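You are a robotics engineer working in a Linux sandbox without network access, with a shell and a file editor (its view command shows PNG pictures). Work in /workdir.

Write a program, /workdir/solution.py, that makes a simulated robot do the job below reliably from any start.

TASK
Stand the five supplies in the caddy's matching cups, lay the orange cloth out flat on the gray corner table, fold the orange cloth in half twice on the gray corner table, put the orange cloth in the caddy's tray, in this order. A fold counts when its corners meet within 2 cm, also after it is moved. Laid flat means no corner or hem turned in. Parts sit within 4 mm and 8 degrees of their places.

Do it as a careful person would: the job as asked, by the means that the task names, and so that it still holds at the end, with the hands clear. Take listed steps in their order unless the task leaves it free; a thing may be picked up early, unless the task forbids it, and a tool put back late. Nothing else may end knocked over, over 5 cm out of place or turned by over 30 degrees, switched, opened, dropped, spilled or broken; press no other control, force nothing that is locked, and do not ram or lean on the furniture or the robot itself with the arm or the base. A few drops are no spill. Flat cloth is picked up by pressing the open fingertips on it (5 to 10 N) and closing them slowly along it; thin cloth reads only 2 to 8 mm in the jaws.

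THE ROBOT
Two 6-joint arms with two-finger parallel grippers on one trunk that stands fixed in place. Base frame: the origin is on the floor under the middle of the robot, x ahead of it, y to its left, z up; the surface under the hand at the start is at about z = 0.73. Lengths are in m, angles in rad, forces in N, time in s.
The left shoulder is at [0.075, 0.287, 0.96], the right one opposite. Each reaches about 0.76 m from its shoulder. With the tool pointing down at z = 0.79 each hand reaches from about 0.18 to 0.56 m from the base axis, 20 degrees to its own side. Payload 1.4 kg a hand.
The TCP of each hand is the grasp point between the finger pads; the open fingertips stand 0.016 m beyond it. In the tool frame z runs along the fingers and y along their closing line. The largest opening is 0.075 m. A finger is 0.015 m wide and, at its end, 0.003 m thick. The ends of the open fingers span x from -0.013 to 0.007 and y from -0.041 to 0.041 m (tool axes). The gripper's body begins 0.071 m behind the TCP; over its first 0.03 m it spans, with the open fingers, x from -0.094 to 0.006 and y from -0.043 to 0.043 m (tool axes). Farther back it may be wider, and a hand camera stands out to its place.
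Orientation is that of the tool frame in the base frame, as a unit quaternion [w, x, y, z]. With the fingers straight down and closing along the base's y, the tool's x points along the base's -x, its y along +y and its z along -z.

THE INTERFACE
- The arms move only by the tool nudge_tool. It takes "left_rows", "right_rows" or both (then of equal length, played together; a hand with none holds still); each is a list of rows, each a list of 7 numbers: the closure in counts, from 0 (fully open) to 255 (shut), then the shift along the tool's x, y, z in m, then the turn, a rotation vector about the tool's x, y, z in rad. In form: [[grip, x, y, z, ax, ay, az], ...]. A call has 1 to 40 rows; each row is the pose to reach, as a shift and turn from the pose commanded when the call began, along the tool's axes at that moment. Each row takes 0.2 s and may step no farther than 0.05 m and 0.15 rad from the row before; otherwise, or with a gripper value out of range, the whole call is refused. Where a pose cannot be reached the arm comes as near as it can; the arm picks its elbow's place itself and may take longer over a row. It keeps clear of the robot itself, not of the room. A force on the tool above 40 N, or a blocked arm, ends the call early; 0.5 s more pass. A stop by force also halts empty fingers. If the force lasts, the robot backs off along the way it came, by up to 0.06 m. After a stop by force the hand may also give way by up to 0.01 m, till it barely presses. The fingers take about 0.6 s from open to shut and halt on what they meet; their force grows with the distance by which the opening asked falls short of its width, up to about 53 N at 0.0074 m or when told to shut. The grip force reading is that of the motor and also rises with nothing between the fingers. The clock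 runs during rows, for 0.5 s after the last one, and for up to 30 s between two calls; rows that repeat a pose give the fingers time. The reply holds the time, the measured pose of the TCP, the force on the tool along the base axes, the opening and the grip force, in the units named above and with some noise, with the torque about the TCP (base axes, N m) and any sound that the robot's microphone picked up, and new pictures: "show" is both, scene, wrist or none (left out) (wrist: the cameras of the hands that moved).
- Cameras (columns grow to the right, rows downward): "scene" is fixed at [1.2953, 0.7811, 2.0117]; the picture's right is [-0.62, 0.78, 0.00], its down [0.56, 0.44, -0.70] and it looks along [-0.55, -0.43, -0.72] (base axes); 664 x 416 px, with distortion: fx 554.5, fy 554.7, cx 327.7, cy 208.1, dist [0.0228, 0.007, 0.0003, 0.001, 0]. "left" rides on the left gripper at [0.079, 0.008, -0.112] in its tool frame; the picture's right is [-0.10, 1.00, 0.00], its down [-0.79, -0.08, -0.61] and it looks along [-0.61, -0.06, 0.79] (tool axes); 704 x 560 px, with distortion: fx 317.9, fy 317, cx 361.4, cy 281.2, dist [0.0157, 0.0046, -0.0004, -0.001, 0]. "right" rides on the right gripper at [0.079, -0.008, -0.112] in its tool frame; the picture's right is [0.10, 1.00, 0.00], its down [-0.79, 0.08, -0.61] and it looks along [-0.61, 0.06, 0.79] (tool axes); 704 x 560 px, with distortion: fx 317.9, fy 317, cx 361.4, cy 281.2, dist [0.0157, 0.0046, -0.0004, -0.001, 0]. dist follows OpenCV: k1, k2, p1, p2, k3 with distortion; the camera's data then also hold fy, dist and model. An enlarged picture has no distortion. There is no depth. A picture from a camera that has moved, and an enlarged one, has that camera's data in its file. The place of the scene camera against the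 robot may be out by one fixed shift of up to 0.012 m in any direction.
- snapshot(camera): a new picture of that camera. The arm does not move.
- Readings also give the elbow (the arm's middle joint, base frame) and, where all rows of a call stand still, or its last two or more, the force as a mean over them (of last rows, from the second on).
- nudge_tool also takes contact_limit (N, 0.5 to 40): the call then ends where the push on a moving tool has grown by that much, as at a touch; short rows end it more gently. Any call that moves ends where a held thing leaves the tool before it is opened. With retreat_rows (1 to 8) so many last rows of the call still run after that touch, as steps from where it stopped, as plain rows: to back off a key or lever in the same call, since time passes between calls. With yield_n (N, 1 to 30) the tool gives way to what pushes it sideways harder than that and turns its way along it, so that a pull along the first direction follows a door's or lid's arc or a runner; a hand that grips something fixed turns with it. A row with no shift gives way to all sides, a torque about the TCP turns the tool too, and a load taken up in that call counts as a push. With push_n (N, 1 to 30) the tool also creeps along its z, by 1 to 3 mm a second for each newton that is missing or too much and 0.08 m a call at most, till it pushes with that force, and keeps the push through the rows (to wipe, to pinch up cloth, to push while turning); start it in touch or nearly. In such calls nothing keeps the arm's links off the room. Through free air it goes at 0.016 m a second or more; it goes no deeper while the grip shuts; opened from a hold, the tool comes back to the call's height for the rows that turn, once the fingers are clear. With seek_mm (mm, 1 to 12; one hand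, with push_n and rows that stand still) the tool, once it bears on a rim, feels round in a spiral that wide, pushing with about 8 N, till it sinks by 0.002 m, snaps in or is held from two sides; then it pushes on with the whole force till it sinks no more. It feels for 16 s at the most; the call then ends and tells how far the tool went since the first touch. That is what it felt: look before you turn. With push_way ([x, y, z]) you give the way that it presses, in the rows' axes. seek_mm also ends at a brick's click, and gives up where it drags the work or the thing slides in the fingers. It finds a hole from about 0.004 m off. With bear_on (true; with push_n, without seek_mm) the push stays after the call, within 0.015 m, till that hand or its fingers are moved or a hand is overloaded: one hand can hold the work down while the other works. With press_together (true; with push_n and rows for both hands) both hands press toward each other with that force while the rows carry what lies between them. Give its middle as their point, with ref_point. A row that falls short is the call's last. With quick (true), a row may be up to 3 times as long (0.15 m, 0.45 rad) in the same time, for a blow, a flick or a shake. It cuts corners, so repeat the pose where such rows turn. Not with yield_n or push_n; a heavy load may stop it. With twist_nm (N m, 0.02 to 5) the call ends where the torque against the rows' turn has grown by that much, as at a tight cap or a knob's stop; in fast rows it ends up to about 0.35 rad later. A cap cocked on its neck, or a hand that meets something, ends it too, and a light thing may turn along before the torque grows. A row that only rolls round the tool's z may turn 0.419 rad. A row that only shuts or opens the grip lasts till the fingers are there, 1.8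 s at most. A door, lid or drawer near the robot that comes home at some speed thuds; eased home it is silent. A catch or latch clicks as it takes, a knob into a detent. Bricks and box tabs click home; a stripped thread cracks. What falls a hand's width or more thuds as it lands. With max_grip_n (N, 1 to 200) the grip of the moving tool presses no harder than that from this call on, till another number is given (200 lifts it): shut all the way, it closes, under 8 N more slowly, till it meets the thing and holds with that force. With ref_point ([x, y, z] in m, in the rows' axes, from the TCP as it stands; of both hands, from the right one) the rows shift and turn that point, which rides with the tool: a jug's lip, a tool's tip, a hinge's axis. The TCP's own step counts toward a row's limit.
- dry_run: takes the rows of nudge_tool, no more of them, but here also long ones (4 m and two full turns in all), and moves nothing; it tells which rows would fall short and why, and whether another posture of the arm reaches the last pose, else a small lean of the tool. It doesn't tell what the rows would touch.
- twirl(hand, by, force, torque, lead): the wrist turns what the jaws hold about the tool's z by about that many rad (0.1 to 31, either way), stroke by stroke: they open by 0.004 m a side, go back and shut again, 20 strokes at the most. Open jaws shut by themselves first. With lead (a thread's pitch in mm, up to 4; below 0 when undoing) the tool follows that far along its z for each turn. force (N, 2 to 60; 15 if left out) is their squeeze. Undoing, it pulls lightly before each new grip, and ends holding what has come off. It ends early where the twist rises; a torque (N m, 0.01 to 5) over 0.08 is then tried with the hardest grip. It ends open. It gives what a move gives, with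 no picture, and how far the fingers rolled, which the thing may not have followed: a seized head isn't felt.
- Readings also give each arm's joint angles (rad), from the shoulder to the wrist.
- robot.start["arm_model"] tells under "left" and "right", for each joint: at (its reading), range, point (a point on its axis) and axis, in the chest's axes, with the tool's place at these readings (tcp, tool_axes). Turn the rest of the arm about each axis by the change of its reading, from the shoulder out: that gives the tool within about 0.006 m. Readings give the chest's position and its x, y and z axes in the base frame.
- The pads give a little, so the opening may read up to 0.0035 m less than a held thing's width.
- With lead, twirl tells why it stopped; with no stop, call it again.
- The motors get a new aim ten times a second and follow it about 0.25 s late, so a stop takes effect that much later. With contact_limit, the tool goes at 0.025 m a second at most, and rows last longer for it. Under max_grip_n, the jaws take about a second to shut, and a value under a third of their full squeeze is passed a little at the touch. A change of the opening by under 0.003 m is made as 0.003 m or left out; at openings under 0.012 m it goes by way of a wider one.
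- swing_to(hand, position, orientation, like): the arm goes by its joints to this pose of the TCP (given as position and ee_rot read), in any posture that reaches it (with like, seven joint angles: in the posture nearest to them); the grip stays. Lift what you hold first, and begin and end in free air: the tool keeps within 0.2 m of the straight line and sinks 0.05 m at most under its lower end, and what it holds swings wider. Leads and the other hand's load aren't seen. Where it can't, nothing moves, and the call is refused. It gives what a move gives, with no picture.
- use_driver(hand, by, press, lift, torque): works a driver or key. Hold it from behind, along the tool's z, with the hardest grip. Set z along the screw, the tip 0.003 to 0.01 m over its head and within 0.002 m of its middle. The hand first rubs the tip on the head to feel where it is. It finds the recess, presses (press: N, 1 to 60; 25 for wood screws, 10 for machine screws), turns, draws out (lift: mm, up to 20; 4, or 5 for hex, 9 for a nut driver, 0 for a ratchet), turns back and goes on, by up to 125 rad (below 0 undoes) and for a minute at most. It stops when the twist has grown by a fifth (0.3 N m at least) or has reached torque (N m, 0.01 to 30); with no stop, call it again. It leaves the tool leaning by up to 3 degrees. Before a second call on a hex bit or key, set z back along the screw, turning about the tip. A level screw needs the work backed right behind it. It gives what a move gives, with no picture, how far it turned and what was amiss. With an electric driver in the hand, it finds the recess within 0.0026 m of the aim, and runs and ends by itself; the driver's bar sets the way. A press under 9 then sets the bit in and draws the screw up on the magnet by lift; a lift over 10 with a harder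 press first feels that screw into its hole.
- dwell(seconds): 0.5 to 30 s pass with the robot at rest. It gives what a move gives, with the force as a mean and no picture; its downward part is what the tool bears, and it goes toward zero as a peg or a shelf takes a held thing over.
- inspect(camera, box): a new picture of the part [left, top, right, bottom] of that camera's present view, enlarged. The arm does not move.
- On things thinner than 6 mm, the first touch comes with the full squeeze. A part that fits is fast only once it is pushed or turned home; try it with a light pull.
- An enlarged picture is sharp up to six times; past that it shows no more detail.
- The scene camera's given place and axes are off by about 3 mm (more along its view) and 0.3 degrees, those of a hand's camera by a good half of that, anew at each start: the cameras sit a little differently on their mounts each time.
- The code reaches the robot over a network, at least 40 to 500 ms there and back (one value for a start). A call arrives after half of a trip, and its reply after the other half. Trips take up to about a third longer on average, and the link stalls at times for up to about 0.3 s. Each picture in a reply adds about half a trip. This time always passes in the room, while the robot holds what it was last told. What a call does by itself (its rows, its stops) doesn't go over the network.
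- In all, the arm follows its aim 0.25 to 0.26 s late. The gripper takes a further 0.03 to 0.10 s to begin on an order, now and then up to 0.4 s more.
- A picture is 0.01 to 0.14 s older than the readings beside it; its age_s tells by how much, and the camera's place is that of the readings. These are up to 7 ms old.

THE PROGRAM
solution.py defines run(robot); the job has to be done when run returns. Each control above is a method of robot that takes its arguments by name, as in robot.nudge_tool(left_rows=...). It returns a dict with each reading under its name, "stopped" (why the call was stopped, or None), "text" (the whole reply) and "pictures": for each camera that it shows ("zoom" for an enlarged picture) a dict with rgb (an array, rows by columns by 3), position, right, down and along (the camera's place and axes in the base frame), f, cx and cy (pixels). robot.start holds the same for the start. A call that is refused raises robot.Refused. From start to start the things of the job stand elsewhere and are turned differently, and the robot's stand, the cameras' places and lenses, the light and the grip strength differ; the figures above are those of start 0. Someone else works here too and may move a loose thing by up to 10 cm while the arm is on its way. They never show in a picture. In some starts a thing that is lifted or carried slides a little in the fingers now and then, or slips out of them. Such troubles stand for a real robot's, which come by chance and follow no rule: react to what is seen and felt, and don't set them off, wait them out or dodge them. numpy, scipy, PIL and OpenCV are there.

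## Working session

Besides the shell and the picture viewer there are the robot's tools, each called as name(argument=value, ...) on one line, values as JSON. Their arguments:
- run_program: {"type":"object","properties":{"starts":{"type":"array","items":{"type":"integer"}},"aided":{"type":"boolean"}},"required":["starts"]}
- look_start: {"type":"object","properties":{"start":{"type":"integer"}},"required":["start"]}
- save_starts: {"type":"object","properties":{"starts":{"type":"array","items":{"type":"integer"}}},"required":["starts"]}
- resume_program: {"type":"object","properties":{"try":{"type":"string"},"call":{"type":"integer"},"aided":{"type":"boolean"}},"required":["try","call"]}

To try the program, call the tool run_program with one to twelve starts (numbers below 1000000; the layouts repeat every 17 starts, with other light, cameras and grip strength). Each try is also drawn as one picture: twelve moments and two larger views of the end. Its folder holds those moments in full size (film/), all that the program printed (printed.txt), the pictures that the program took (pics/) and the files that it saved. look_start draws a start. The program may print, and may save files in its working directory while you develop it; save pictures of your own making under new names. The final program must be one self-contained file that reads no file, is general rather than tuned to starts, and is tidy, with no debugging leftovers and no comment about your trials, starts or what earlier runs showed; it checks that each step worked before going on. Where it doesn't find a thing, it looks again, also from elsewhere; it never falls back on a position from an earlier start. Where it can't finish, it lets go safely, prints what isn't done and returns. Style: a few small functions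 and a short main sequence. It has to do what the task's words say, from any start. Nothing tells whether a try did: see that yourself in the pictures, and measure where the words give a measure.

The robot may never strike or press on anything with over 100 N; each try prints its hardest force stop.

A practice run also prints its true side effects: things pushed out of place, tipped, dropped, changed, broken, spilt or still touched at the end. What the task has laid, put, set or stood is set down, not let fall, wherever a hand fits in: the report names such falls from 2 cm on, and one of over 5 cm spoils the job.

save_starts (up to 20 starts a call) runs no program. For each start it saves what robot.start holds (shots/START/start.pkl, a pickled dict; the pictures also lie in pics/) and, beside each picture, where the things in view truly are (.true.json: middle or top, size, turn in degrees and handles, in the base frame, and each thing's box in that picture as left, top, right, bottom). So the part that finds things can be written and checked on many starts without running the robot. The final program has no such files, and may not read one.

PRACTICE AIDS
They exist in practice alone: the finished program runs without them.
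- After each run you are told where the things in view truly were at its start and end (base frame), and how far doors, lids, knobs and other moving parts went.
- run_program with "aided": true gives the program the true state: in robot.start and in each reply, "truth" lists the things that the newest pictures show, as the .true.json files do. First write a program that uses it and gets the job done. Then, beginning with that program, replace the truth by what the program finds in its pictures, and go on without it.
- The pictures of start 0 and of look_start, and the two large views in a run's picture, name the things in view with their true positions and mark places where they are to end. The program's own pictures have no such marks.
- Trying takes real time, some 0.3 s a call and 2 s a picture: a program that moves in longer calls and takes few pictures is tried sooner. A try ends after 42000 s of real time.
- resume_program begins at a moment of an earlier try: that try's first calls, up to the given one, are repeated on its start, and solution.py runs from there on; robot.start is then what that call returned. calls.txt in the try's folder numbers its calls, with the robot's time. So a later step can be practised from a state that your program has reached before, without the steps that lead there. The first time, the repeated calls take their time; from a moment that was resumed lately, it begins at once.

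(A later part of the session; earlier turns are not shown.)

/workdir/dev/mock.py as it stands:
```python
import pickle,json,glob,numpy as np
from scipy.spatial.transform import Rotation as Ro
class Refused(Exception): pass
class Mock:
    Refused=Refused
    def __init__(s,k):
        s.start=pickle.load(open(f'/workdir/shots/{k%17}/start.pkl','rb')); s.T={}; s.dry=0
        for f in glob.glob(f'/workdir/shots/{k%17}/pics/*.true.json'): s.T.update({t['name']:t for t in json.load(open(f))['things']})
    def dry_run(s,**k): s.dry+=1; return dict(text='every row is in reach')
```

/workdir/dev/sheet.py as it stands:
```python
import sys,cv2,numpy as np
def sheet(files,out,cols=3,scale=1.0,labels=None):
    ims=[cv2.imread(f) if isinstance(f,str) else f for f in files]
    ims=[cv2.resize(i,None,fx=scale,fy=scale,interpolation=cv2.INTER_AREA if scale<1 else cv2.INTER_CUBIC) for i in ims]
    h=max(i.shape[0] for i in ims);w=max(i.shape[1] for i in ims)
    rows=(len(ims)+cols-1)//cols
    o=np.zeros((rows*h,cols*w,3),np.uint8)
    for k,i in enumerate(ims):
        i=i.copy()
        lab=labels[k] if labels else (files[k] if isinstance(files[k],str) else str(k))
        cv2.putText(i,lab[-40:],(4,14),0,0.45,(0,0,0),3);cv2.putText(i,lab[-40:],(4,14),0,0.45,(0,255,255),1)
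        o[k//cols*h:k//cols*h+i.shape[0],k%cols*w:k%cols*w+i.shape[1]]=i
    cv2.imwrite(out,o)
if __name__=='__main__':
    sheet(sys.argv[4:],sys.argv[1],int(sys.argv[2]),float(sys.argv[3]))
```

```bash
cd /workdir; cat dev/exp13.py; cat dev/dbg.py; cat dev/sup.py; ls runs/020*; ls runs/020*/* | head -60
```

```text
def true_corners(rig):
    t=tr(rig.robot.snapshot(camera='scene'),'orange cloth')
    if not t: return np.zeros((4,3)),None,None
    DBG['C']=C=np.array(t['own_corners']); return C,t['lies_open'],t['top_z']
G=lambda C:gaps(dict(truth=[dict(name='orange cloth',own_corners=C)]))
def show_cloth(rig,cloth,name): log(name,'sides',mm(cloth.sides),'mid',mm(cloth.middle[:2]),'yaw %.0f'%np.degrees(cloth.yaw)); keep(DBG['v'],name)
_mv=Hold.move
def _m(self,stops,**k):
    st=_mv(self,stops,**k)
    if st: log('MOVE',st[:70])
    return st
Hold.move=_m
def place_cloth(rig,cloth,goal,yaw,within,name):
    for _ in range(2):
        if norm((cloth.middle-goal)[:2])<within and abs(cloth.yaw-yaw)<.17: break
        slide(rig,cloth,goal,yaw); cloth=see_cloth(rig,goal); show_cloth(rig,cloth,name)
    return cloth
def vecs(rig,name,c,rad=.17,quiet=False):
    t=tr(zoom(rig,c,rad,name),'orange cloth')
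    if not t: return log(name,None)
    C=np.array(t['own_corners']); g=G(C); DBG['C']=C
    o=[mm(C[i]-C[j]) for i,j in((1,2),(0,3))] if g[0]>100 else [max(g)]+[(int(i),*mm(C[i]-C.mean(0))) for i in np.argsort(-C[:,2])]
    if not quiet: log(name,*o,'z',mm(C[:,2]-TABLE),'top',mm(t['top_z']-TABLE))
    return C
class Hem(Hold):
    def __init__(s,rig,right,left,loop,inset,margin,opening):
        s.across=unit(level(left-right,0)); s.out=-np.cross(s.across,UP); s.corners=[right,left]; s.inward=[s.across,-s.across]; s.loop=loop; s.opening=opening
        s.want=[(.012 if loop else inset,margin+opening/2),(inset,margin+opening/2)]
        super().__init__(rig,(rig.right,rig.left),s.places(s.corners,s.want),heading_of(s.across))
    def places(s,corners,grips): return [c+a*i-d*s.out for c,i,(a,d) in zip(corners,s.inward,grips)]
    def find(s,corners):
        seen=[corner_in(s.rig.look(arm),c,unit(s.out-i)) for arm,c,i in zip(s.arms,corners,s.inward)]
        off=[None if c is None else level(c-o,0) for c,o in zip(seen,corners)]; s.note=[None if o is None else mm(o[:2]) for o in off]
        good=[o for o in off if o is not None] or [np.zeros(3)]; off=[good[0] if o is None else o for o in off]
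        if s.loop: off[0]=off[0]+((off[1]-off[0])@s.across)*s.across
        return [c+o for c,o in zip(corners,off)]
    def take(s,force):
        rig=s.rig; s.approach(); s.corners=s.find(s.corners); s.spots=s.places(s.corners,s.want)
        above=lambda h:[tip_at(p,ax,h) for p,ax in zip(s.spots,s.axes)]
        for arm in s.arms: arm.opening=s.opening
        s.move([above(.028),above(.015)],step=.02); rig.settle(dict(zip(s.arms,above(.012))),.0025,3); s.move([above(0)],step=.004); rig.press(s.arms,force)
        s.grips=[((fingertip(a.pose)-c)@i,(c-fingertip(a.pose))@s.out+s.opening/2) for a,c,i in zip(s.arms,s.corners,s.inward)]; n=0; F=[float(a.push) for a in s.arms]
        while rig.set_fingers(s.arms,0,max(1,int(s.arms[0].opening/.005)),max_grip_n=200)['stopped'] and n<3:
            n+=1
            for a in s.arms: a.opening=max(a.width-.004,0)
            rig.press(s.arms,force)
        s.spots=[fingertip(a.pose) for a in s.arms]; s.span=norm((s.spots[0]-s.spots[1])[:2]); rig.press(s.arms,-force)
        s.move([above(.045)],step=.012); log(' take',s.note,'grips',mm(s.grips),'F',F,'stops',n,m1([a.width for a in s.arms]),'span',mm(s.span))
    def via(s,stops,step=.02): s.move([s.carrying(p,s.heading,h) for p,h in stops],step=step)
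    def put(s,corners,iron,floor=0):
        rig=s.rig; T=s.places(corners,s.grips); over=max(norm(T[1]-T[0])-s.span+.001,0); k=1 if s.loop else .5; T[0]=T[0]+over*k*s.across; T[1]=T[1]-over*(1-k)*s.across
        at=lambda h,b:s.poses([t+b*s.out for t in T],s.heading,floor+h,1.2)
        s.move([at(.032,0),at(.026,.008),at(.012,0)],step=.01); rig.settle(dict(zip(s.arms,at(.009,0))),.002,3); left=[mm((fingertip(a.pose)-t)[:2]) for a,t in zip(s.arms,T)]
        if iron: s.move([at(0,0)],step=.004); rig.press(s.arms,iron)
        op=s.opening+.006; side=lambda a:a.pose[1][:,1]*np.sign(a.pose[1][:,1]@s.out); F=[float(a.push) for a in s.arms]
        rig.play({a:[(a.reading[0]+level(side(a),0)*op/2*min(k+1,10)/10,a.reading[1]) for k in range(1,11)] for a in s.arms},op)
        log(' put over',mm(over),'left',left,'F',F,'went',[mm((fingertip(a.pose)-t)@s.out) for a,t in zip(s.arms,T)])
        if iron: rig.press(s.arms,-iron)
        s.move([[a.leaned(raised(a.pose,up)) for a in s.arms] for up in(.03,.08)],step=.015)
def hem(rig,cloth,loop,inset,margin,opening,force,name):
    C=cloth.corners; h=Hem(rig,C[0],C[3],loop,inset,margin,opening); h.take(force); vecs(rig,name+'_up',np.mean(h.spots,0)); return h
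def fold(rig,cloth,loop,P,force,iron,x0,name):
    h=hem(rig,cloth,loop,*P,force,name); ah=-h.out; m=np.mean(h.spots,0); at=lambda x:m+(x-m[0])/ah[0]*ah; D=np.mean(h.grips,0)[1]; L=SIDE-D
    h.via([(m,.1),(m,.19),(at(x0-.045),L+.025),(at(x0-.045),L+.025)],.025)
    h.via([(at(x0-.01),L+.002),(at(x0+.03),L-.03),(at(x0+.165),L-.165)],.015); vecs(rig,name+'_mid',at(x0+.08))
    h.via([(at(x0+.14),.07),(at(x0+.09),.05)],.015)
    C=[c+at(x0)-m-D*h.out+h.opening/2*h.out for c in h.corners]; C=h.find(C); log(' found',h.note)
    h.put(C,iron); park(rig,*h.arms); vecs(rig,name,at(x0+.07)); return at(x0+.07)
def drape(rig,cloth,insets,force,op,end,name):
    C=cloth.corners; a,b=(C[0]+C[1])/2,(C[2]+C[3])/2; v=unit(b-a); hold=Hold(rig,(rig.right,rig.left),[a+insets[0]*v,b-insets[1]*v],heading_of(v)); hold.approach()
    for i,e in enumerate(hold.edges((-.151,.151))):
        if e[0] is not None and e[1] is not None: hold.spots[i]=hold.spots[i]+(((e[0]+e[1])/2-hold.spots[i])@way(hold.heading-np.pi/2))*way(hold.heading-np.pi/2)
    hold.pinch(op,force); hold.lay(end,np.pi/2,way(0),.04); hold.release(way(0)*.003); park(rig,*hold.arms); vecs(rig,name,end-[.07,0,0]); return end-[.07,0,0]
def cycles(rig,mid,plans):
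    for P,force,iron in plans:
        cloth=see_cloth(rig,mid); park(rig,rig.left); C0=DBG['C']; log('CYCLE',mm(P),force,iron)
        h=hem(rig,cloth,False,*P,force,'cyc'); h.put(h.corners,iron); C=vecs(rig,'back',mid,.2,True); log(' moved',[mm((C-C0)[i,:2]) for i in(1,2,0,3)]); park(rig,rig.right)
PARAMS=[(.02,.019,.04),(.02,.01,.046),(.02,.017,.058)]
def run_cloth(robot,k):
    rig=begin(robot); R,L=rig.right,rig.left; mode=k%4; P=PARAMS[k//4%3]; iron=5
    for s in rig.supplies: s.done=True
    cloth=see_cloth(rig,[.5,.33]); y0=np.clip(caddy_left(rig)+.085,.09,.155); x0=.27; log('mode',mode,mm(P))
    cloth=place_cloth(rig,cloth,np.array([.41,y0+.14,TABLE]),0,.035,'slid'); park(rig,L)
    mid=fold(rig,cloth,False,P,8,iron,x0,'fold1') if mode==1 else drape(rig,cloth,(.012,.012),8,.04,np.array([.42,y0+.135,TABLE]),'fold1')
    if mode==0: return cycles(rig,mid,[(P,12,5),(P,7,3),(P,18,0),((.03,*P[1:]),12,8),(P,12,5)])
    cloth=see_cloth(rig,mid); goal=np.array([.405,y0+.077,TABLE])
    slide(rig,cloth,goal,-np.pi/2); cloth=see_cloth(rig,goal); show_cloth(rig,cloth,'turned')
    if cloth.sides[0]<.2: raise Failed('not turned')
    cloth=place_cloth(rig,cloth,goal,0,.025,'slid'); park(rig,L); vecs(rig,'strip',goal)
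    mid=drape(rig,cloth,(.008,.028),14,P[2],np.array([.42,y0+.077,TABLE]),'fold2') if mode==3 else fold(rig,cloth,True,P,13,iron,x0,'fold2')
    cloth=see_cloth(rig,mid); show_cloth(rig,cloth,'two'); park(rig,L)
    h=hem(rig,cloth,True,*P,18,'carry'); o,a=rig.caddy; D=np.mean(h.grips,0)[1]; m=np.mean(h.spots,0); length=.145-D
    edge=o+a@[0,-.035-.072,0]; out=-a[:,1]; across=-a[:,0]; head=heading_of(across); W=(h.corners[1]-h.corners[0])@h.across; C=[edge-W/2*across,edge+W/2*across]
    h.out,h.across,h.inward,old=out,across,[across,-across],h.heading; end=np.mean(h.places(C,h.grips),0); start=end-(length+.01)*out; hang=length+.055
    h.move([h.carrying(m,old,hang*.6),h.carrying(m,old,hang)]+[h.carrying(m+t*(start-m),old+t*(head-old),hang) for t in(.25,.5,.75,1,1)],step=.025); h.heading=head
    vecs(rig,'hang',start); h.via([(end-length*out,FLOOR+length),(end-.02*out,FLOOR+.04)],.012); h.put(C,iron,FLOOR); park(rig,R,L); vecs(rig,'tray',o)
def run(robot):
    DBG['cap']=470
    try: run_cloth(robot,START//17)
    except (TimeUp,Failed) as e: print('ended',repr(e))

# ---- dev helpers
import os,pickle,time
np.set_printoptions(suppress=True,precision=3,linewidth=200)
START=int(os.getcwd().split('start')[-1]) if 'start' in os.getcwd() else 0
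DBG=dict(n=0)
def tr(r,name): return next((t for t in r.get('truth',[]) if t['name']==name),None)
def zoom(rig,c,rad,name):
    robot=rig.robot
    if 's' not in DBG: DBG['s']=robot.start['pictures']['scene'] if 'scene' in robot.start.get('pictures',{}) else robot.snapshot(camera='scene')['pictures']['scene']
    p=DBG['s']; d=np.array(c)-p['position']; z=d@p['along']; u=np.array([p['f']*(d@p['right'])/z+p['cx'],p['f']*(d@p['down'])/z+p['cy']]); w=rad*p['f']/z
    H,W=p['rgb'].shape[:2]; u=np.clip(u,[w*1.3,w*.82],[W-1-w*1.3,H-1-w*.82])
    r=robot.inspect(camera='scene',box=[int(b) for b in(u[0]-w*1.3,u[1]-w*.82,u[0]+w*1.3,u[1]+w*.82)])
    DBG['n']+=1; cv2.imwrite('z%02d_%s.jpg'%(DBG['n'],name),r['pictures']['zoom']['rgb'][...,::-1]); return r
def keep(view,name):
    DBG['n']+=1; cv2.imwrite('z%02d_%s.jpg'%(DBG['n'],name),view.rgb[...,::-1])
def gaps(r):
    t=tr(r,'orange cloth')
    if not t: return None
    C=np.array(t['own_corners']); return [int(1e3*norm(C[i]-C[j])) for i,j in((0,1),(2,3),(1,2),(0,3),(0,2),(1,3))]
_call=Rig.play
def _logged(self,tracks,opening=None,**k):
    r=_call(self,tracks,opening,**k); k.update({a.side+'_rows':t for a,t in tracks.items()}); DBG['c']=DBG.get('c',0)+1; DBG['r']=r
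    opts={a:(len(b) if a.endswith('rows') else np.round(b,2).tolist() if isinstance(b,list) else b) for a,b in k.items()}
    extra={a:b for a,b in r.items() if not a.startswith(('left','right','chest','stopped in')) and a not in('t','text','truth','pictures','stopped')}
    with open('trace.txt','a') as f:
        print(DBG['c'],r['t'],opts,*[f"| {a.side[0]} {a.pose[0]} q{a.q.round(2)} w{a.width} F{r[a.side+'_wrist_force']}" for a in self.arms if a.side+'_rows' in k],[l for l in r['text'].split('\n') if not l.startswith(('left_','right_','chest','t:','truth')) and 'png' not in l and 'joints allow' not in l and l] or '',file=f)
    #with open('texts.txt','a') as f: print(DBG['c'],[l for l in r['text'].split('\n') if not l.startswith(('left_','right_','chest','t:','truth'))],'\n',file=f)
    if r['t']>DBG.get('cap',400): raise TimeUp()
    return r
class TimeUp(Exception): pass
Rig.play=_logged
def dump(view,tag,**k):
    d={a:b for a,b in view.__dict__.items() if a not in('maps','free','whole','rgb','arm')}
    with open('views.pkl','ab') as f: pickle.dump(dict(tag=tag,t=DBG['r']['t'],view=d|dict(arm=view.arm.__dict__),jpg=cv2.imencode('.jpg',view.rgb,[cv2.IMWRITE_JPEG_QUALITY,95])[1],whole=cv2.imencode('.png',view.whole)[1],truth=DBG['r'].get('truth'),**k),f)
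NAMES=dict(white='alcohol bottle',purple='glue stick',yellow='grease jar',red='needle tube',blue='oil bottle')
mm=lambda v:np.round(np.array(v)*1e3).astype(int).tolist()
m1=lambda v:np.round(np.array(v)*1e3,1).tolist()
def log(*a):
    with open('log.txt','a') as f: print('%.0f'%DBG['r']['t'],*[str(x).replace(', ',',') for x in a],file=f)
def wrap(name,show,owner=None):
    f=getattr(owner,name) if owner else globals()[name]
    def g(*a,**k):
        r=f(*a,**k); log(name,show(r,*a,**k)); return r
    setattr(owner,name,g) if owner else globals().__setitem__(name,g)
_look=Rig.look
def _l(self,arm):
    v=_look(self,arm); DBG['v']=v; DBG.setdefault('T',{}).update({t['name']:t for t in DBG['r'].get('truth') or []})
    dump(v,'look',state=self.state.copy(),cov=self.cov.copy(),done=[s.done for s in self.supplies],arms=[dict(a.__dict__) for a in self.arms]); return v
Rig.look=_l
_allows=Rig.allows
def _a(self,paths):
    rows={arm.side+'_rows':arm.rows(arm.readings_for(poses)) for arm,poses in paths.items()}
    try: t=self.robot.dry_run(**rows)['text']
    except self.robot.Refused as e: t='fall short refused '+str(e)
    if 'fall short' in t:
        with open('dry.txt','a') as f: print(DBG['r']['t'],[(a.side,len(p),p[-1][0]) for a,p in paths.items()],t[:130].replace('\n',' '),file=f)
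    return 'fall short' not in t
Rig.allows=_a

def _reg(r,rig,s,held0,**k):
    held,c=r; place=in_room(twisted(rig.right.pose,c),held); t=DBG['T'].get(s.name); k=DBG['T'].get('green caddy'); o=''
    if t and k:
        C=(level(k['centre'],TABLE),turn(np.radians(k['yaw'])*UP)); o=f"err{mm(place[:3]-s.in_cup(rig.caddy)[:3]-(t['centre']-s.in_cup(C)[:3]))} tilt {np.degrees(np.arccos(place[5])):.0f}/{t['tilt']}"
    return f"{s.colour} held{mm(held[:3])} {np.degrees(np.arctan2(-held[3],-held[5])):.0f} corr{mm(c[:3])} off{mm(place[:3]-s.half*place[3:]-s.in_cup(rig.caddy)[:3]+s.half*UP)} m{DBG['m']} {o}"
_fit=Supply.fit
def _f(self,*a): r=_fit(self,*a); DBG['m']=r[1].round(1).tolist(); return r
Supply.fit=_f
_steer=Landing.steer
def _s(self,*shifts): _steer(self,*shifts); DBG.setdefault('st',[]).append(('W' if len(shifts[0])==2 else '')+','.join(map(str,mm(self.off)))+'/%.0f'%self.arm.push)
Landing.steer=_s
wrap('aim',lambda r,l,h:(len(DBG.get('st',[])),DBG.pop('st',[0])[-1:]),Landing); wrap('enter',lambda r,l:(bool(r),' '.join(DBG.pop('st',[]))),Landing); wrap('rest',lambda r,l:' '.join(DBG.pop('st',[])),Landing)
wrap('regard',_reg); wrap('take',lambda r,rig,s,g,o:(s.colour,r is not None and mm(r[:3]),rig.right.width)); wrap('put',lambda r,rig,s,h,g,*a:(s.colour,g,bool(s.done)))
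wrap('survey',lambda r,rig,*a:[(s.colour,s.place is not None and int(s.place[5]>.9)) for s in rig.supplies if not s.done]); wrap('check_cups',lambda r,rig:[bool(s.done) for s in rig.supplies])
def begin(robot):
    rig=Rig(robot); rig.set_fingers(rig.arms,0); park(rig,*rig.arms)
    for arm in rig.arms: calibrate(rig,arm); park(rig,arm)
    return rig
def run_supplies(robot):
    rig=begin(robot)
    try: stand_supplies(rig)
    except Failed as e: print(e)
    park(rig,rig.right)
runs/020_start0:
calls.txt
dry.txt
film
film.png
log.txt
pics
printed.txt
solution.py
trace.txt
views.pkl
z01_slid.jpg
z02_fold1.jpg
z03_cyc_up.jpg
z04_back.jpg
z05_cyc_up.jpg
z06_back.jpg
z07_cyc_up.jpg
z08_back.jpg

runs/020_start114:
calls.txt
film
film.png
log.txt
pics
printed.txt
solution.py
trace.txt
views.pkl
z01_slid.jpg
z02_fold1.jpg
z03_turned.jpg
z04_strip.jpg
z05_fold2_up.jpg
z06_fold2_mid.jpg
z07_fold2.jpg
z08_two.jpg
z09_carry_up.jpg
z10_hang.jpg
z11_tray.jpg

runs/020_start132:
calls.txt
dry.txt
film
film.png
log.txt
pics
printed.txt
solution.py
trace.txt
views.pkl
z01_slid.jpg
z02_fold1.jpg
z03_turned.jpg
z04_strip.jpg
z05_fold2.jpg
z06_two.jpg
z07_carry_up.jpg
z08_hang.jpg
z09_tray.jpg

runs/020_start151:
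calls.txt
film
film.png
log.txt
pics
printed.txt
solution.py
trace.txt
views.pkl
z01_slid.jpg
z02_fold1.jpg
z03_cyc_up.jpg
z04_back.jpg
z05_cyc_up.jpg
z06_back.jpg
z07_cyc_up.jpg
z08_back.jpg
z09_cyc_up.jpg
z10_back.jpg
z11_cyc_up.jpg
z12_back.jpg

runs/020_start169:
calls.txt
film
film.png
log.txt
pics
printed.txt
solution.py
trace.txt
views.pkl
z01_slid.jpg
z02_fold1_up.jpg
z03_fold1_mid.jpg
z04_fold1.jpg
z05_turned.jpg
z06_strip.jpg
z07_fold2_up.jpg
z08_fold2_mid.jpg
z09_fold2.jpg
z10_two.jpg
z11_carry_up.jpg
z12_hang.jpg
z13_tray.jpg

runs/020_start179:
calls.txt
dry.txt
film
film.png
log.txt
pics
printed.txt
solution.py
trace.txt
views.pkl
z01_slid.jpg
z02_fold1.jpg
z03_turned.jpg
z04_strip.jpg
z05_fold2_up.jpg
z06_fold2_mid.jpg
z07_fold2.jpg
z08_two.jpg
z09_carry_up.jpg
z10_hang.jpg
z11_tray.jpg

runs/020_start18:
calls.txt
film
film.png
log.txt
pics
printed.txt
solution.py
trace.txt
views.pkl
z01_slid.jpg
z02_fold1_up.jpg
z03_fold1_mid.jpg
z04_fold1.jpg
z05_turned.jpg
z06_strip.jpg
z07_fold2_up.jpg
z08_fold2_mid.jpg
z09_fold2.jpg
z10_two.jpg
z11_carry_up.jpg
z12_hang.jpg
z13_tray.jpg

runs/020_start201:
calls.txt
dry.txt
film
film.png
log.txt
pics
printed.txt
solution.py
trace.txt
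views.pkl
z01_slid.jpg
z02_fold1.jpg
z03_turned.jpg
z04_strip.jpg
z05_fold2.jpg
z06_two.jpg
z07_carry_up.jpg
z08_hang.jpg
z09_tray.jpg

runs/020_start36:
calls.txt
dry.txt
film
film.png
log.txt
pics
printed.txt
solution.py
trace.txt
views.pkl
z01_slid.jpg
z02_fold1.jpg
z03_turned.jpg
z04_strip.jpg
z05_fold2_up.jpg
z06_fold2_mid.jpg
z07_fold2.jpg
z08_two.jpg
z09_carry_up.jpg
z10_hang.jpg
z11_tray.jpg

runs/020_start56:
calls.txt
dry.txt
film
film.png
log.txt
pics
printed.txt
solution.py
trace.txt
views.pkl
z01_slid.jpg
z02_fold1.jpg
z03_turned.jpg
z04_strip.jpg
z05_fold2.jpg
z06_two.jpg

runs/020_start75:
calls.txt
dry.txt
film
film.png
log.txt
pics
printed.txt
solution.py
trace.txt
views.pkl
z01_slid.jpg
z02_fold1.jpg
z03_cyc_up.jpg
z04_back.jpg
z05_cyc_up.jpg
z06_back.jpg
z07_cyc_up.jpg
z08_back.jpg
z09_cyc_up.jpg
z10_back.jpg
z11_cyc_up.jpg

runs/020_start95:
calls.txt
dry.txt
film
film.png
log.txt
pics
printed.txt
solution.py
trace.txt
views.pkl
z01_slid.jpg
z02_fold1_up.jpg
z03_fold1_mid.jpg
z04_fold1.jpg
z05_turned.jpg
z06_strip.jpg
z07_fold2_up.jpg
z08_fold2_mid.jpg
z09_fold2.jpg
z10_two.jpg
z11_carry_up.jpg
z12_hang.jpg
z13_tray.jpg
runs/020_start0/calls.txt
runs/020_start0/dry.txt
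runs/020_start0/film.png
runs/020_start0/log.txt
runs/020_start0/printed.txt
runs/020_start0/solution.py
runs/020_start0/trace.txt
runs/020_start0/views.pkl
runs/020_start0/z01_slid.jpg
runs/020_start0/z02_fold1.jpg
runs/020_start0/z03_cyc_up.jpg
runs/020_start0/z04_back.jpg
runs/020_start0/z05_cyc_up.jpg
runs/020_start0/z06_back.jpg
runs/020_start0/z07_cyc_up.jpg
runs/020_start0/z08_back.jpg
runs/020_start114/calls.txt
runs/020_start114/film.png
runs/020_start114/log.txt
runs/020_start114/printed.txt
runs/020_start114/solution.py
runs/020_start114/trace.txt
runs/020_start114/views.pkl
runs/020_start114/z01_slid.jpg
runs/020_start114/z02_fold1.jpg
runs/020_start114/z03_turned.jpg
runs/020_start114/z04_strip.jpg
runs/020_start114/z05_fold2_up.jpg
runs/020_start114/z06_fold2_mid.jpg
runs/020_start114/z07_fold2.jpg
runs/020_start114/z08_two.jpg
runs/020_start114/z09_carry_up.jpg
runs/020_start114/z10_hang.jpg
runs/020_start114/z11_tray.jpg
runs/020_start132/calls.txt
runs/020_start132/dry.txt
runs/020_start132/film.png
runs/020_start132/log.txt
runs/020_start132/printed.txt
runs/020_start132/solution.py
runs/020_start132/trace.txt
runs/020_start132/views.pkl
runs/020_start132/z01_slid.jpg
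runs/020_start132/z02_fold1.jpg
runs/020_start132/z03_turned.jpg
runs/020_start132/z04_strip.jpg
runs/020_start132/z05_fold2.jpg
runs/020_start132/z06_two.jpg
runs/020_start132/z07_carry_up.jpg
runs/020_start132/z08_hang.jpg
runs/020_start132/z09_tray.jpg
runs/020_start151/calls.txt
runs/020_start151/film.png
runs/020_start151/log.txt
runs/020_start151/printed.txt
runs/020_start151/solution.py
runs/020_start151/trace.txt
runs/020_start151/views.pkl
runs/020_start151/z01_slid.jpg
runs/020_start151/z02_fold1.jpg
```

```bash
cd /workdir; for s in 56 132 201 36 114 179; do echo == $s; cat runs/020_start$s/log.txt | cut -c1-250; cat runs/020_start$s/printed.txt | head -5; done; python dev/sheet.py dev/s1.png 4 .6 runs/020_start{56,132,201}/z0[45]*.jpg runs/020_start{56,132,201}/z06*.jpg runs/020_start{132,201}/z0[789]*.jpg
```

```text
== 56
56 mode 3 [20,19,40]
77 slid sides [300,298,304,296] mid [428,222] yaw -1
116 fold1 [-5,6,2] [-35,7,0] z [1,3,1,1] top 19
148 turned sides [287,146,307,153] mid [418,161] yaw 5
150 strip [6,7,2] [8,5,0] z [1,3,1,1] top 14
191 fold2 132 (1,-9,-5,9) (3,64,40,1) (0,-15,7,-3) (2,-39,-43,-9) z [7,19,1,11] top 46
200 two sides [85,176,88,192] mid [342,208] yaw -29
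ended Failed('the cloth is out of reach')
== 132
55 mode 3 [20,10,46]
77 slid sides [300,298,306,300] mid [429,234] yaw 0
129 fold1 [-6,7,2] [-5,8,1] z [2,3,1,1] top 15
162 turned sides [294,152,306,150] mid [413,164] yaw 1
164 strip [6,6,2] [7,5,1] z [2,3,1,1] top 15
210 fold2 135 (1,-22,-51,13) (0,-11,22,9) (3,76,40,-9) (2,-42,-11,-13) z [23,27,1,5] top 48
215 two sides [132,128,128,127] mid [320,202] yaw 15
248  take [[3,28],[0,3]] grips [[11,57],[19,59]] F [21.2,21.3] stops 1 [7.0,3.6] span 89
248 carry_up 101 (1,-9,-34,27) (0,-4,9,16) (2,-23,-8,-8) (3,35,33,-34) z [54,65,30,4] top 81
255 hang 126 (1,-3,-13,49) (0,17,21,19) (2,-13,3,10) (3,0,-11,-77) z [140,170,131,44] top 190
269  put over 8 left [[1,-1],[0,-5]] F [12.6,13.1] went [-16,18]
273 MOVE fell short
278 tray 110 (0,-11,23,18) (1,-41,-14,5) (3,68,-6,-9) (2,-18,-4,-14) z [37,24,5,10] top 51
== 201
60 mode 3 [20,17,58]
82 slid sides [302,300,306,300] mid [424,222] yaw 0
131 fold1 [-6,6,1] [-7,7,1] z [2,2,1,1] top 15
165 turned sides [294,152,306,150] mid [417,158] yaw 1
168 strip [6,6,1] [7,6,1] z [2,2,1,1] top 15
193 MOVE fell short
216 fold2 33 (2,-8,-12,3) (3,-7,-10,1) (1,13,14,-1) (0,1,7,-2) z [1,2,6,4] top 26
225 two sides [152,138,156,154] mid [361,176] yaw 3
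256  take [[-19,42],[-2,3]] grips [[15,76],[21,74]] F [21.2,28.1] stops 3 [5.9,4.7] span 109
256 carry_up 54 (1,22,17,13) (2,-1,-7,0) (3,1,-6,-2) (0,-21,-4,-13) z [1,27,14,12] top 56
262 hang [29,16,4] [-27,-81,-41] z [62,109,105,103] top 162
276  put over 10 left [[2,1],[-1,-2]] F [12.2,9.8] went [25,-9]
280 MOVE fell short
285 tray [19,23,-5] [35,-83,0] z [5,5,10,5] top 37
== 36
56 mode 2 [20,19,40]
74 slid sides [302,306,310,304] mid [422,235] yaw 2
118 fold1 [-1,6,2] [-6,8,1] z [2,3,1,1] top 14
148 turned sides [292,153,314,150] mid [415,155] yaw 2
150 strip [6,2,2] [7,5,1] z [2,3,1,1] top 15
174  take [[-5,17],[-1,2]] grips [[9,59],[18,58]] F [15.5,20.9] stops 0 [1.8,2.1] span 120
174 fold2_up [35,19,22] [-1,7,0] z [1,23,1,1] top 49
182 fold2_mid [90,137,48] [-11,96,0] z [1,72,24,1] top 109
186  found [[-20,-32],[-25,-46]]
197  put over 4 left [[3,2],[2,-2]] F [9.7,7.7] went [8,0]
204 fold2 123 (2,45,-50,5) (1,2,46,0) (0,-30,48,-2) (3,-15,-45,-2) z [1,3,8,1] top 41
216 two sides [126,174,153,167] mid [320,81] yaw 8
242  take [[-4,21],[-2,0]] grips [[11,58],[21,60]] F [26.3,25.6] stops 0 [2.9,2.6] span 130
242 carry_up 142 (1,2,57,32) (2,19,-49,7) (0,-10,66,-10) (3,-11,-72,-28) z [19,61,36,1] top 65
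247 hang 112 (1,-7,41,36) (0,-19,47,-7) (2,35,-31,-9) (3,-10,-56,-21) z [138,181,136,124] top 181
261  put over 6 left [[2,0],[0,1]] F [11.0,6.9] went [-8,14]
268 tray 133 (2,36,-33,11) (1,-23,46,5) (0,-47,46,-7) (3,34,-60,-7) z [5,17,23,5] top 65
== 114
57 mode 2 [20,10,46]
79 slid sides [300,298,304,300] mid [428,232] yaw -0
129 fold1 [-8,7,1] [-8,8,0] z [1,2,1,1] top 17
161 turned sides [296,158,306,152] mid [413,162] yaw 1
164 strip [8,10,1] [8,8,0] z [1,2,1,1] top 16
189  take [None,[4,8]] grips [[14,57],[19,56]] F [16.5,17.8] stops 1 [1.7,2.0] span 115
189 fold2_up [32,3,32] [-6,19,0] z [1,33,1,1] top 57
197 fold2_mid [80,138,58] [9,111,-1] z [2,76,18,3] top 104
202  found [None,[4,-43]]
213  put over 5 left [[-1,0],[3,0]] F [10.5,7.7] went [2,11]
221 fold2 121 (2,48,-34,4) (0,-22,44,-2) (1,-3,55,-2) (3,-24,-65,-2) z [2,2,8,2] top 46
236 two sides [136,179,144,155] mid [325,113] yaw 0
264  take [[-11,24],[1,6]] grips [[12,56],[19,56]] F [22.7,25.7] stops 0 [8.4,2.9] span 118
264 carry_up 141 (1,1,54,16) (0,-11,47,11) (2,23,-19,-2) (3,-14,-80,-27) z [47,52,34,9] top 65
270 hang 120 (1,-12,50,18) (0,-22,41,14) (2,44,-25,-14) (3,-11,-65,-17) z [164,168,136,133] top 183
284  put over 8 left [[0,-1],[1,-1]] F [8.0,7.8] went [2,15]
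292 tray 108 (1,-12,53,4) (2,44,-40,2) (0,-26,43,1) (3,-5,-55,-6) z [12,15,13,5] top 55
== 179
54 mode 2 [20,17,58]
76 slid sides [300,298,302,300] mid [422,245] yaw 1
122 fold1 [-44,4,0] [-33,11,0] z [1,1,1,1] top 26
153 turned sides [286,154,298,154] mid [418,175] yaw 3
155 strip [3,46,0] [11,33,0] z [1,1,1,1] top 26
182  take [None,[-5,-3]] grips [[13,75],[21,78]] F [15.6,21.8] stops 1 [3.1,3.4] span 121
182 fold2_up [-20,28,9] [6,37,0] z [1,13,4,1] top 58
190 fold2_mid [-21,28,10] [6,36,-16] z [1,35,25,17] top 85
194  found [[15,19],[10,4]]
204  put over 1 left [[3,3],[2,-1]] F [8.1,15.7] went [6,-8]
207 MOVE fell short
211 fold2 79 (3,-32,-2,8) (1,14,9,0) (2,33,-36,-3) (0,-16,27,-6) z [1,7,4,15] top 32
220 two sides [128,149,160,160] mid [318,162] yaw -14
248  take [[-3,23],[-4,-1]] grips [[13,72],[22,76]] F [22.2,27.2] stops 1 [2.0,6.8] span 119
248 carry_up 81 (2,17,-23,15) (1,23,10,13) (3,8,1,-14) (0,-49,14,-15) z [5,33,35,6] top 68
253 hang [-12,32,-2] [13,-93,-89] z [6,123,125,95] top 170
265  put over 7 left [[0,-1],[0,-1]] F [9.5,10.3] went [-14,19]
273 tray 112 (2,0,-2,4) (0,58,-30,-1) (1,-9,26,-1) (3,-49,5,-1) z [5,5,10,5] top 50
```

View /workdir/dev/s1.png

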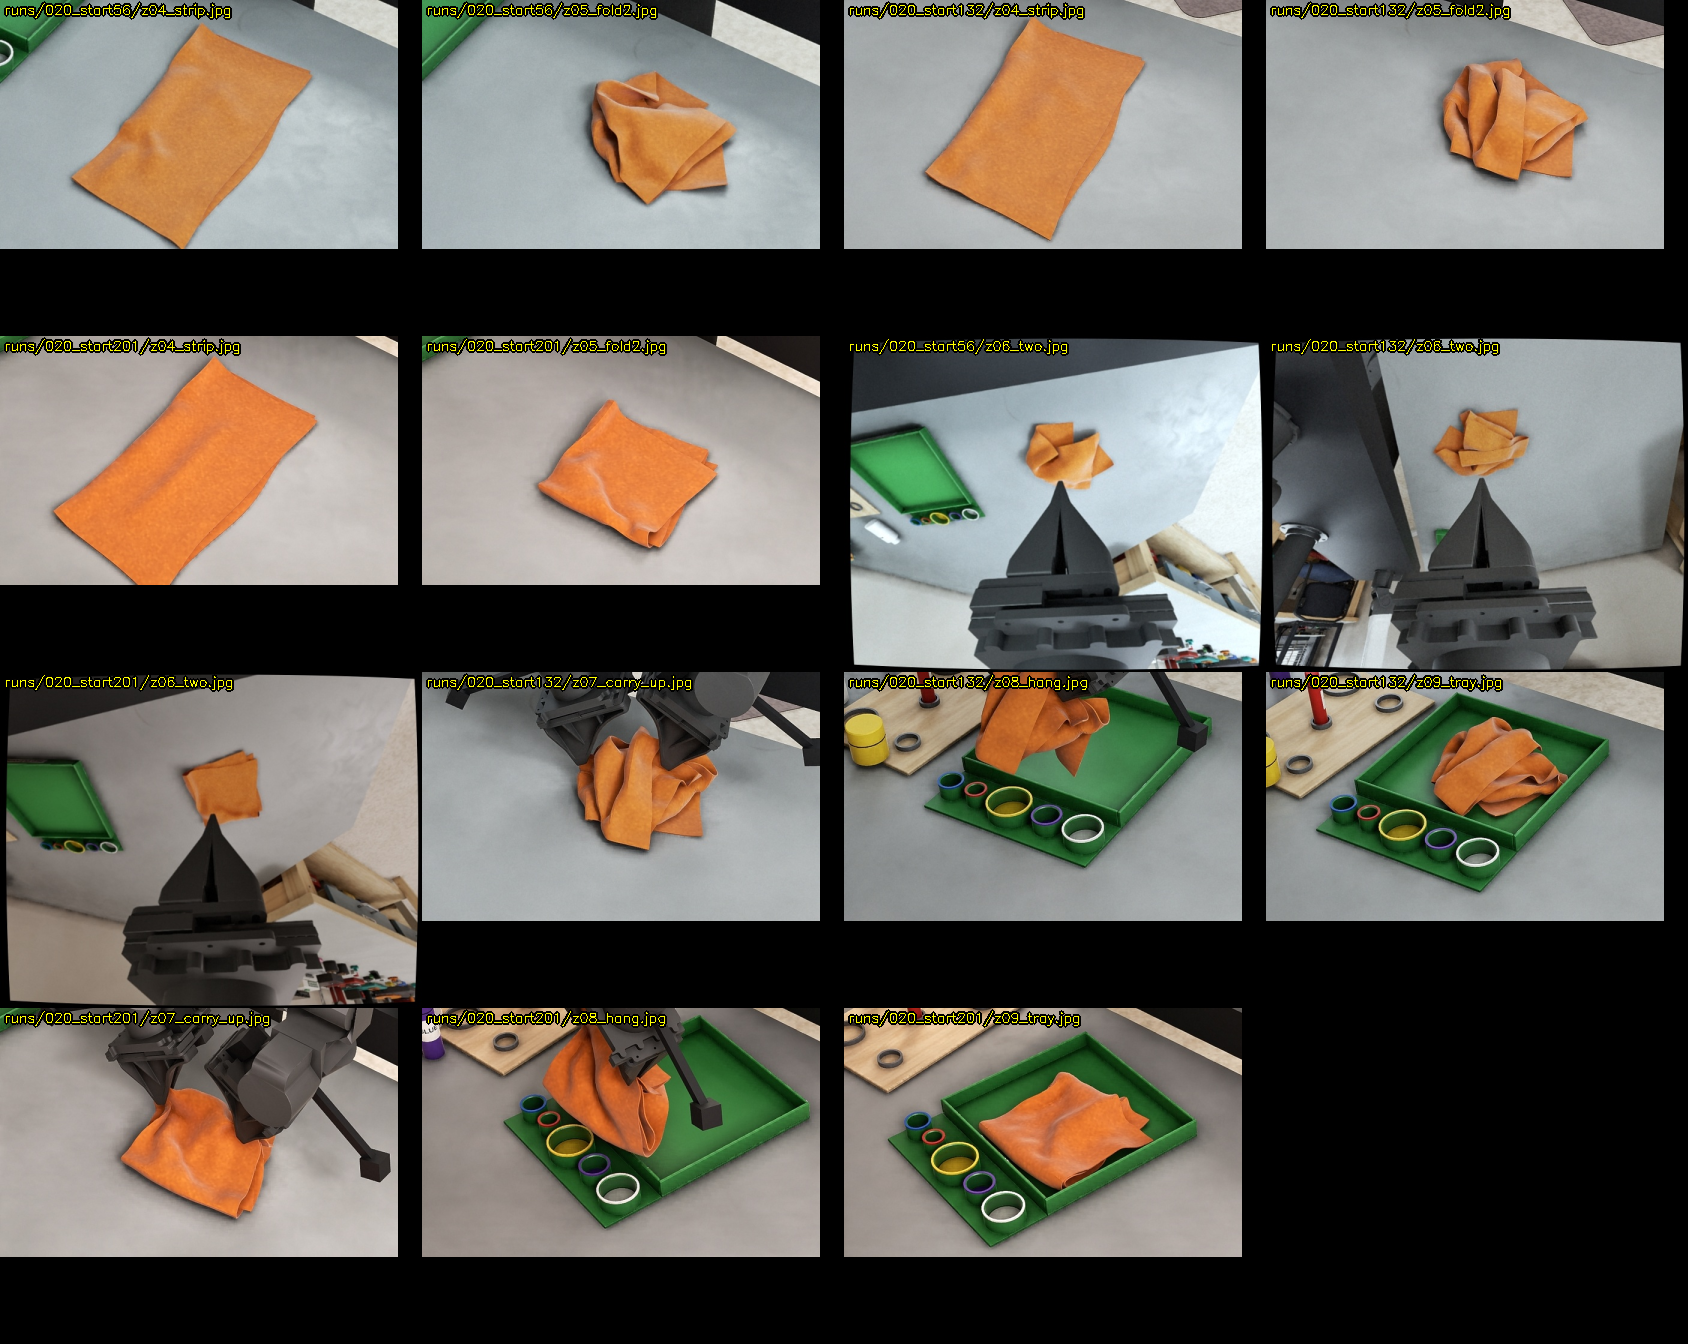

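```bash
cd /workdir
for s in 56:168:183 132:186:203 201:186:208; do IFS=: read a b c <<< $s; echo == $a; awk -v b=$b -v c=$c '$2>=b && $2<=c' runs/020_start$a/trace.txt | sed -E "s/q\[[^]]*\]//g; s/'(right|left)_rows'/r/g" | cut -c1-330; done; pip list 2>/dev/null | head -40; cat dev/x5.py; cat dev/sim.py | head -80
```

```text
== 56
79 168.8 {r: 2, r: 2} | l [0.437 0.195 0.781]  w0.0019 F[-3.8, 3.0, -1.0] | r [0.431 0.123 0.804]  w0.0 F[-3.4, -6.4, 2.1] 
80 172.7 {r: 16, r: 16} | l [0.24  0.223 0.927]  w0.0019 F[1.6, 0.2, -0.6] | r [0.231 0.11  0.91 ]  w0.0 F[1.8, 2.4, 0.1] 
81 177.0 {r: 18, r: 18} | l [0.41  0.222 0.757]  w0.0019 F[-4.1, -0.1, 1.9] | r [0.42  0.111 0.764]  w0.0 F[-4.5, -5.4, 0.5] 
82 177.8 {r: 1, r: 1} | l [0.419 0.225 0.751]  w0.0019 F[-3.9, -1.2, 1.7] | r [0.42  0.108 0.75 ]  w0.0 F[-2.6, -3.1, 1.3] 
== 132
81 186.7 {r: 4, r: 4} | l [0.429 0.195 0.774]  w0.0023 F[-2.8, 1.0, -1.3] | r [0.421 0.115 0.797]  w0.0 F[-0.8, -0.5, -1.8] 
82 188.0 {r: 2, r: 2} | l [0.436 0.198 0.783]  w0.0023 F[-2.9, 2.5, -0.5] | r [0.43  0.124 0.802]  w0.0 F[-6.7, -8.2, 1.3] 
83 191.9 {r: 16, r: 16} | l [0.238 0.222 0.928]  w0.0023 F[1.6, -0.1, 1.5] | r [0.232 0.109 0.91 ]  w0.0 F[2.5, 3.1, 1.1] 
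84 196.2 {r: 18, r: 18} | l [0.41  0.228 0.755]  w0.0023 F[-2.4, -1.1, 1.7] | r [0.418 0.111 0.765]  w0.0 F[-4.2, -3.0, 0.5] 
85 197.1 {r: 1, r: 1} | l [0.42  0.227 0.753]  w0.0023 F[-4.0, -0.4, 2.7] | r [0.42  0.106 0.751]  w0.0 F[-1.5, -0.5, 1.1] 
== 201
77 190.0 {r: 2, r: 2} | l [0.42  0.201 0.753]  w0.0039 F[0.1, 0.4, 2.1] | r [0.407 0.085 0.75 ]  w0.002 F[1.5, -0.3, 1.4] 
78 191.5 {r: 4, r: 4} | l [0.435 0.189 0.774]  w0.0039 F[-1.9, -0.9, -1.6] | r [0.431 0.117 0.804]  w0.002 F[-2.1, -1.8, -1.6] 
79 192.8 {r: 3, r: 3} | l [0.444 0.198 0.781]  w0.0039 F[-4.6, 3.6, -1.2] | r [0.441 0.125 0.807]  w0.002 F[-2.2, -6.5, 2.6] 
80 197.0 {r: 16, r: 16} | l [0.238 0.223 0.93 ]  w0.0039 F[3.8, -1.4, 1.2] | r [0.23  0.11  0.909]  w0.002 F[2.3, 2.6, 0.7] 
81 201.6 {r: 19, r: 19} | l [0.416 0.223 0.759]  w0.0039 F[-4.0, -1.3, 3.2] | r [0.418 0.108 0.764]  w0.002 F[-3.9, -3.8, 0.6] 
82 202.6 {r: 1, r: 1} | l [0.419 0.223 0.755]  w0.0043 F[-3.9, -2.0, 5.9] | r [0.423 0.111 0.76 ]  w0.002 F[-2.2, -1.6, 3.3] 
import sys; sys.path.insert(0,'/workdir/dev')
from sim import *
for k in map(int,sys.argv[1:]):
    M,S=setup(k); st=M.stance
    def s(room,arm,point,heading,tilt,height=0.,twist=.45):
        try: return st(room,arm,point,heading,tilt,height,twist)
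        except M.Failed:
            why=[]
            for sw in (-.6,0,.6):
                pose=M.tip_at(point,M.hand_axes(heading+sw,tilt),height); c=pose[0]+pose[1]@M.CAMERA
                why.append((M.mm(c[[0,2]]),M.mm(room.gap(pose)),arm.reaches(M.raised(pose,.01))))
            print('  fail',arm.side,M.mm(point[:2]),'h %.3f head %.0f'%(height,np.degrees(heading)),why); raise
    M.stance=s; M.run(S); print(k,k%17,open('log.txt').read().split('\n')[-2].split()[1],S.short[:2])
"""Kinematic stand-in for the robot: ideal moves, flat drawing of the cloth."""
import sys,os,pickle,numpy as np,cv2; sys.path.insert(0,'/workdir/dev')
from mock import Mock
from scipy.spatial.transform import Rotation as Ro
class Sim(Mock):
    def __init__(s,k,M):
        super().__init__(k); s.M=M; s.r={a:b for a,b in s.start.items() if a!='pictures'}; s.arms={d:M.Arm(d,s.start,np.zeros(12)) for d in('left','right')}
        s.mount={d:(s.start['pictures'][d],a.reading) for d,a in s.arms.items()}; s.poly=np.array(s.T['orange cloth']['own_corners']); s.poly[:,2]=.732; s.short=[]
    def nudge_tool(s,show=None,**k):
        M=s.M; pics={}
        for d,a in s.arms.items():
            if d+'_rows' not in k: continue
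            p,R=a.reading; rows=np.array(k[d+'_rows']); st=np.diff(np.r_[np.zeros((1,6)),rows[:,1:]],axis=0); assert len(rows)<=40 and M.norm(st[:,:3]).max()<.0501
            for row in rows:
                pose=p+R@row[1:4],R@M.turn(row[4:]); q=a.solve(pose,a.q,0)
                if q is None: s.short.append((d,pose[0].round(3).tolist(),round(s.r['t']))); q=a.solve(pose,None,0)
                if q is not None: a.q=q
            a.reading=pose; x,y,z,w=Ro.from_matrix(pose[1]).as_quat(); J=np.zeros(7); J[a.JOINTS]=a.q
            s.r.update({d+'_position':pose[0],d+'_ee_rot':[w,x,y,z],d+'_joint angles':J,d+'_width':max(.002,.075*(1-row[0]/255))}); a.read(s.r)
            if show:
                c,(p0,R0)=s.mount[d]; W=lambda pose:pose[1]@R0.T; pic=dict(c,position=pose[0]+W(pose)@(c['position']-p0),**{n:W(pose)@c[n] for n in('right','down','along')}); pic.pop('dist',0)
                t=a.pose; H,Wd=c['rgb'].shape[:2]; u,v=np.meshgrid(np.arange(Wd),np.arange(H)); ray=(pic['along']+((u-c['cx'])/c['f'])[...,None]*pic['right']+((v-c['cy'])/c['f'])[...,None]*pic['down'])@(W(t)@W(pose).T).T
                e=t[0]+W(t)@(c['position']-p0); G=e+ray*((.732-e[2])/np.minimum(ray[...,2:],-.01)); sg=np.array([np.cross(b-a_,G-a_)[...,2] for a_,b in zip(s.poly,np.roll(s.poly,-1,0))])
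                im=np.full((H,Wd,3),150,np.uint8); im[(sg>0).all(0)|(sg<0).all(0)]=(240,130,30); pic['rgb']=im; pics[d]=pic
        s.r['t']+=.5+.2*len(rows); return dict(s.r,stopped=None,text='',pictures=pics,truth=[])
    def snapshot(s,camera): return dict(truth=[dict(name='orange cloth',own_corners=s.poly,lies_open=1,top_z=.73)],pictures=s.start['pictures'])
    def inspect(s,**k): return dict(truth=s.snapshot(0)['truth'],pictures=dict(zoom=dict(rgb=np.zeros((4,4,3),np.uint8))))
def setup(k):
    os.makedirs(f'/tmp/sim_start{k}',exist_ok=True); os.chdir(f'/tmp/sim_start{k}'); os.system('rm -f *'); import importlib.util as I
    sp=I.spec_from_file_location('sol','/workdir/solution.py'); M=I.module_from_spec(sp); sp.loader.exec_module(M); S=Sim(k,M); M.dump=lambda *a,**k:0
    def begin(robot):
        rig=M.Rig(robot); g=S.T['green caddy']; rig.state[:3]=*g['centre'][:2],np.radians(g['yaw']); rig.set_fingers(rig.arms,0); M.park(rig,*rig.arms); return rig
    M.begin=begin; slide=M.slide; find=M.Hem.find; drape=M.drape
    def t(rig,cloth,goal,yaw): slide(rig,cloth,goal,yaw); S.poly=M.level(goal,.732)+(S.poly-S.poly.mean(0))@M.turn((yaw-cloth.yaw)*M.UP).T
    def rect(r,l,v): S.poly=np.array([r,l,l+v,r+v]); S.poly[:,2]=.732
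    def m(h,C):
        if hasattr(h,'grips'): rect(*C,-.145*h.out)
        return find(h,C)
    def d(rig,cloth,*a):
        mid=drape(rig,cloth,*a); w=cloth.sides[1]/2; rect(mid+[-.07,-w,0],mid+[-.07,w,0],np.array([.145,0,0])); return mid
    M.slide=t; M.Hem.find=m; M.drape=d; M.Rig.press=lambda *a:None
    return M,S
if __name__=='__main__':
    for k in map(int,sys.argv[1:]):
        M,S=setup(k); M.run(S); L=open('log.txt').read().split('\n')[:-1]; print(k,k%17,L[-1].split()[1],'t',round(S.r['t']),'short',S.short[:1],len(S.short),[l[4:] for l in L if 'None' in l or 'no tray' in l],flush=True)
```

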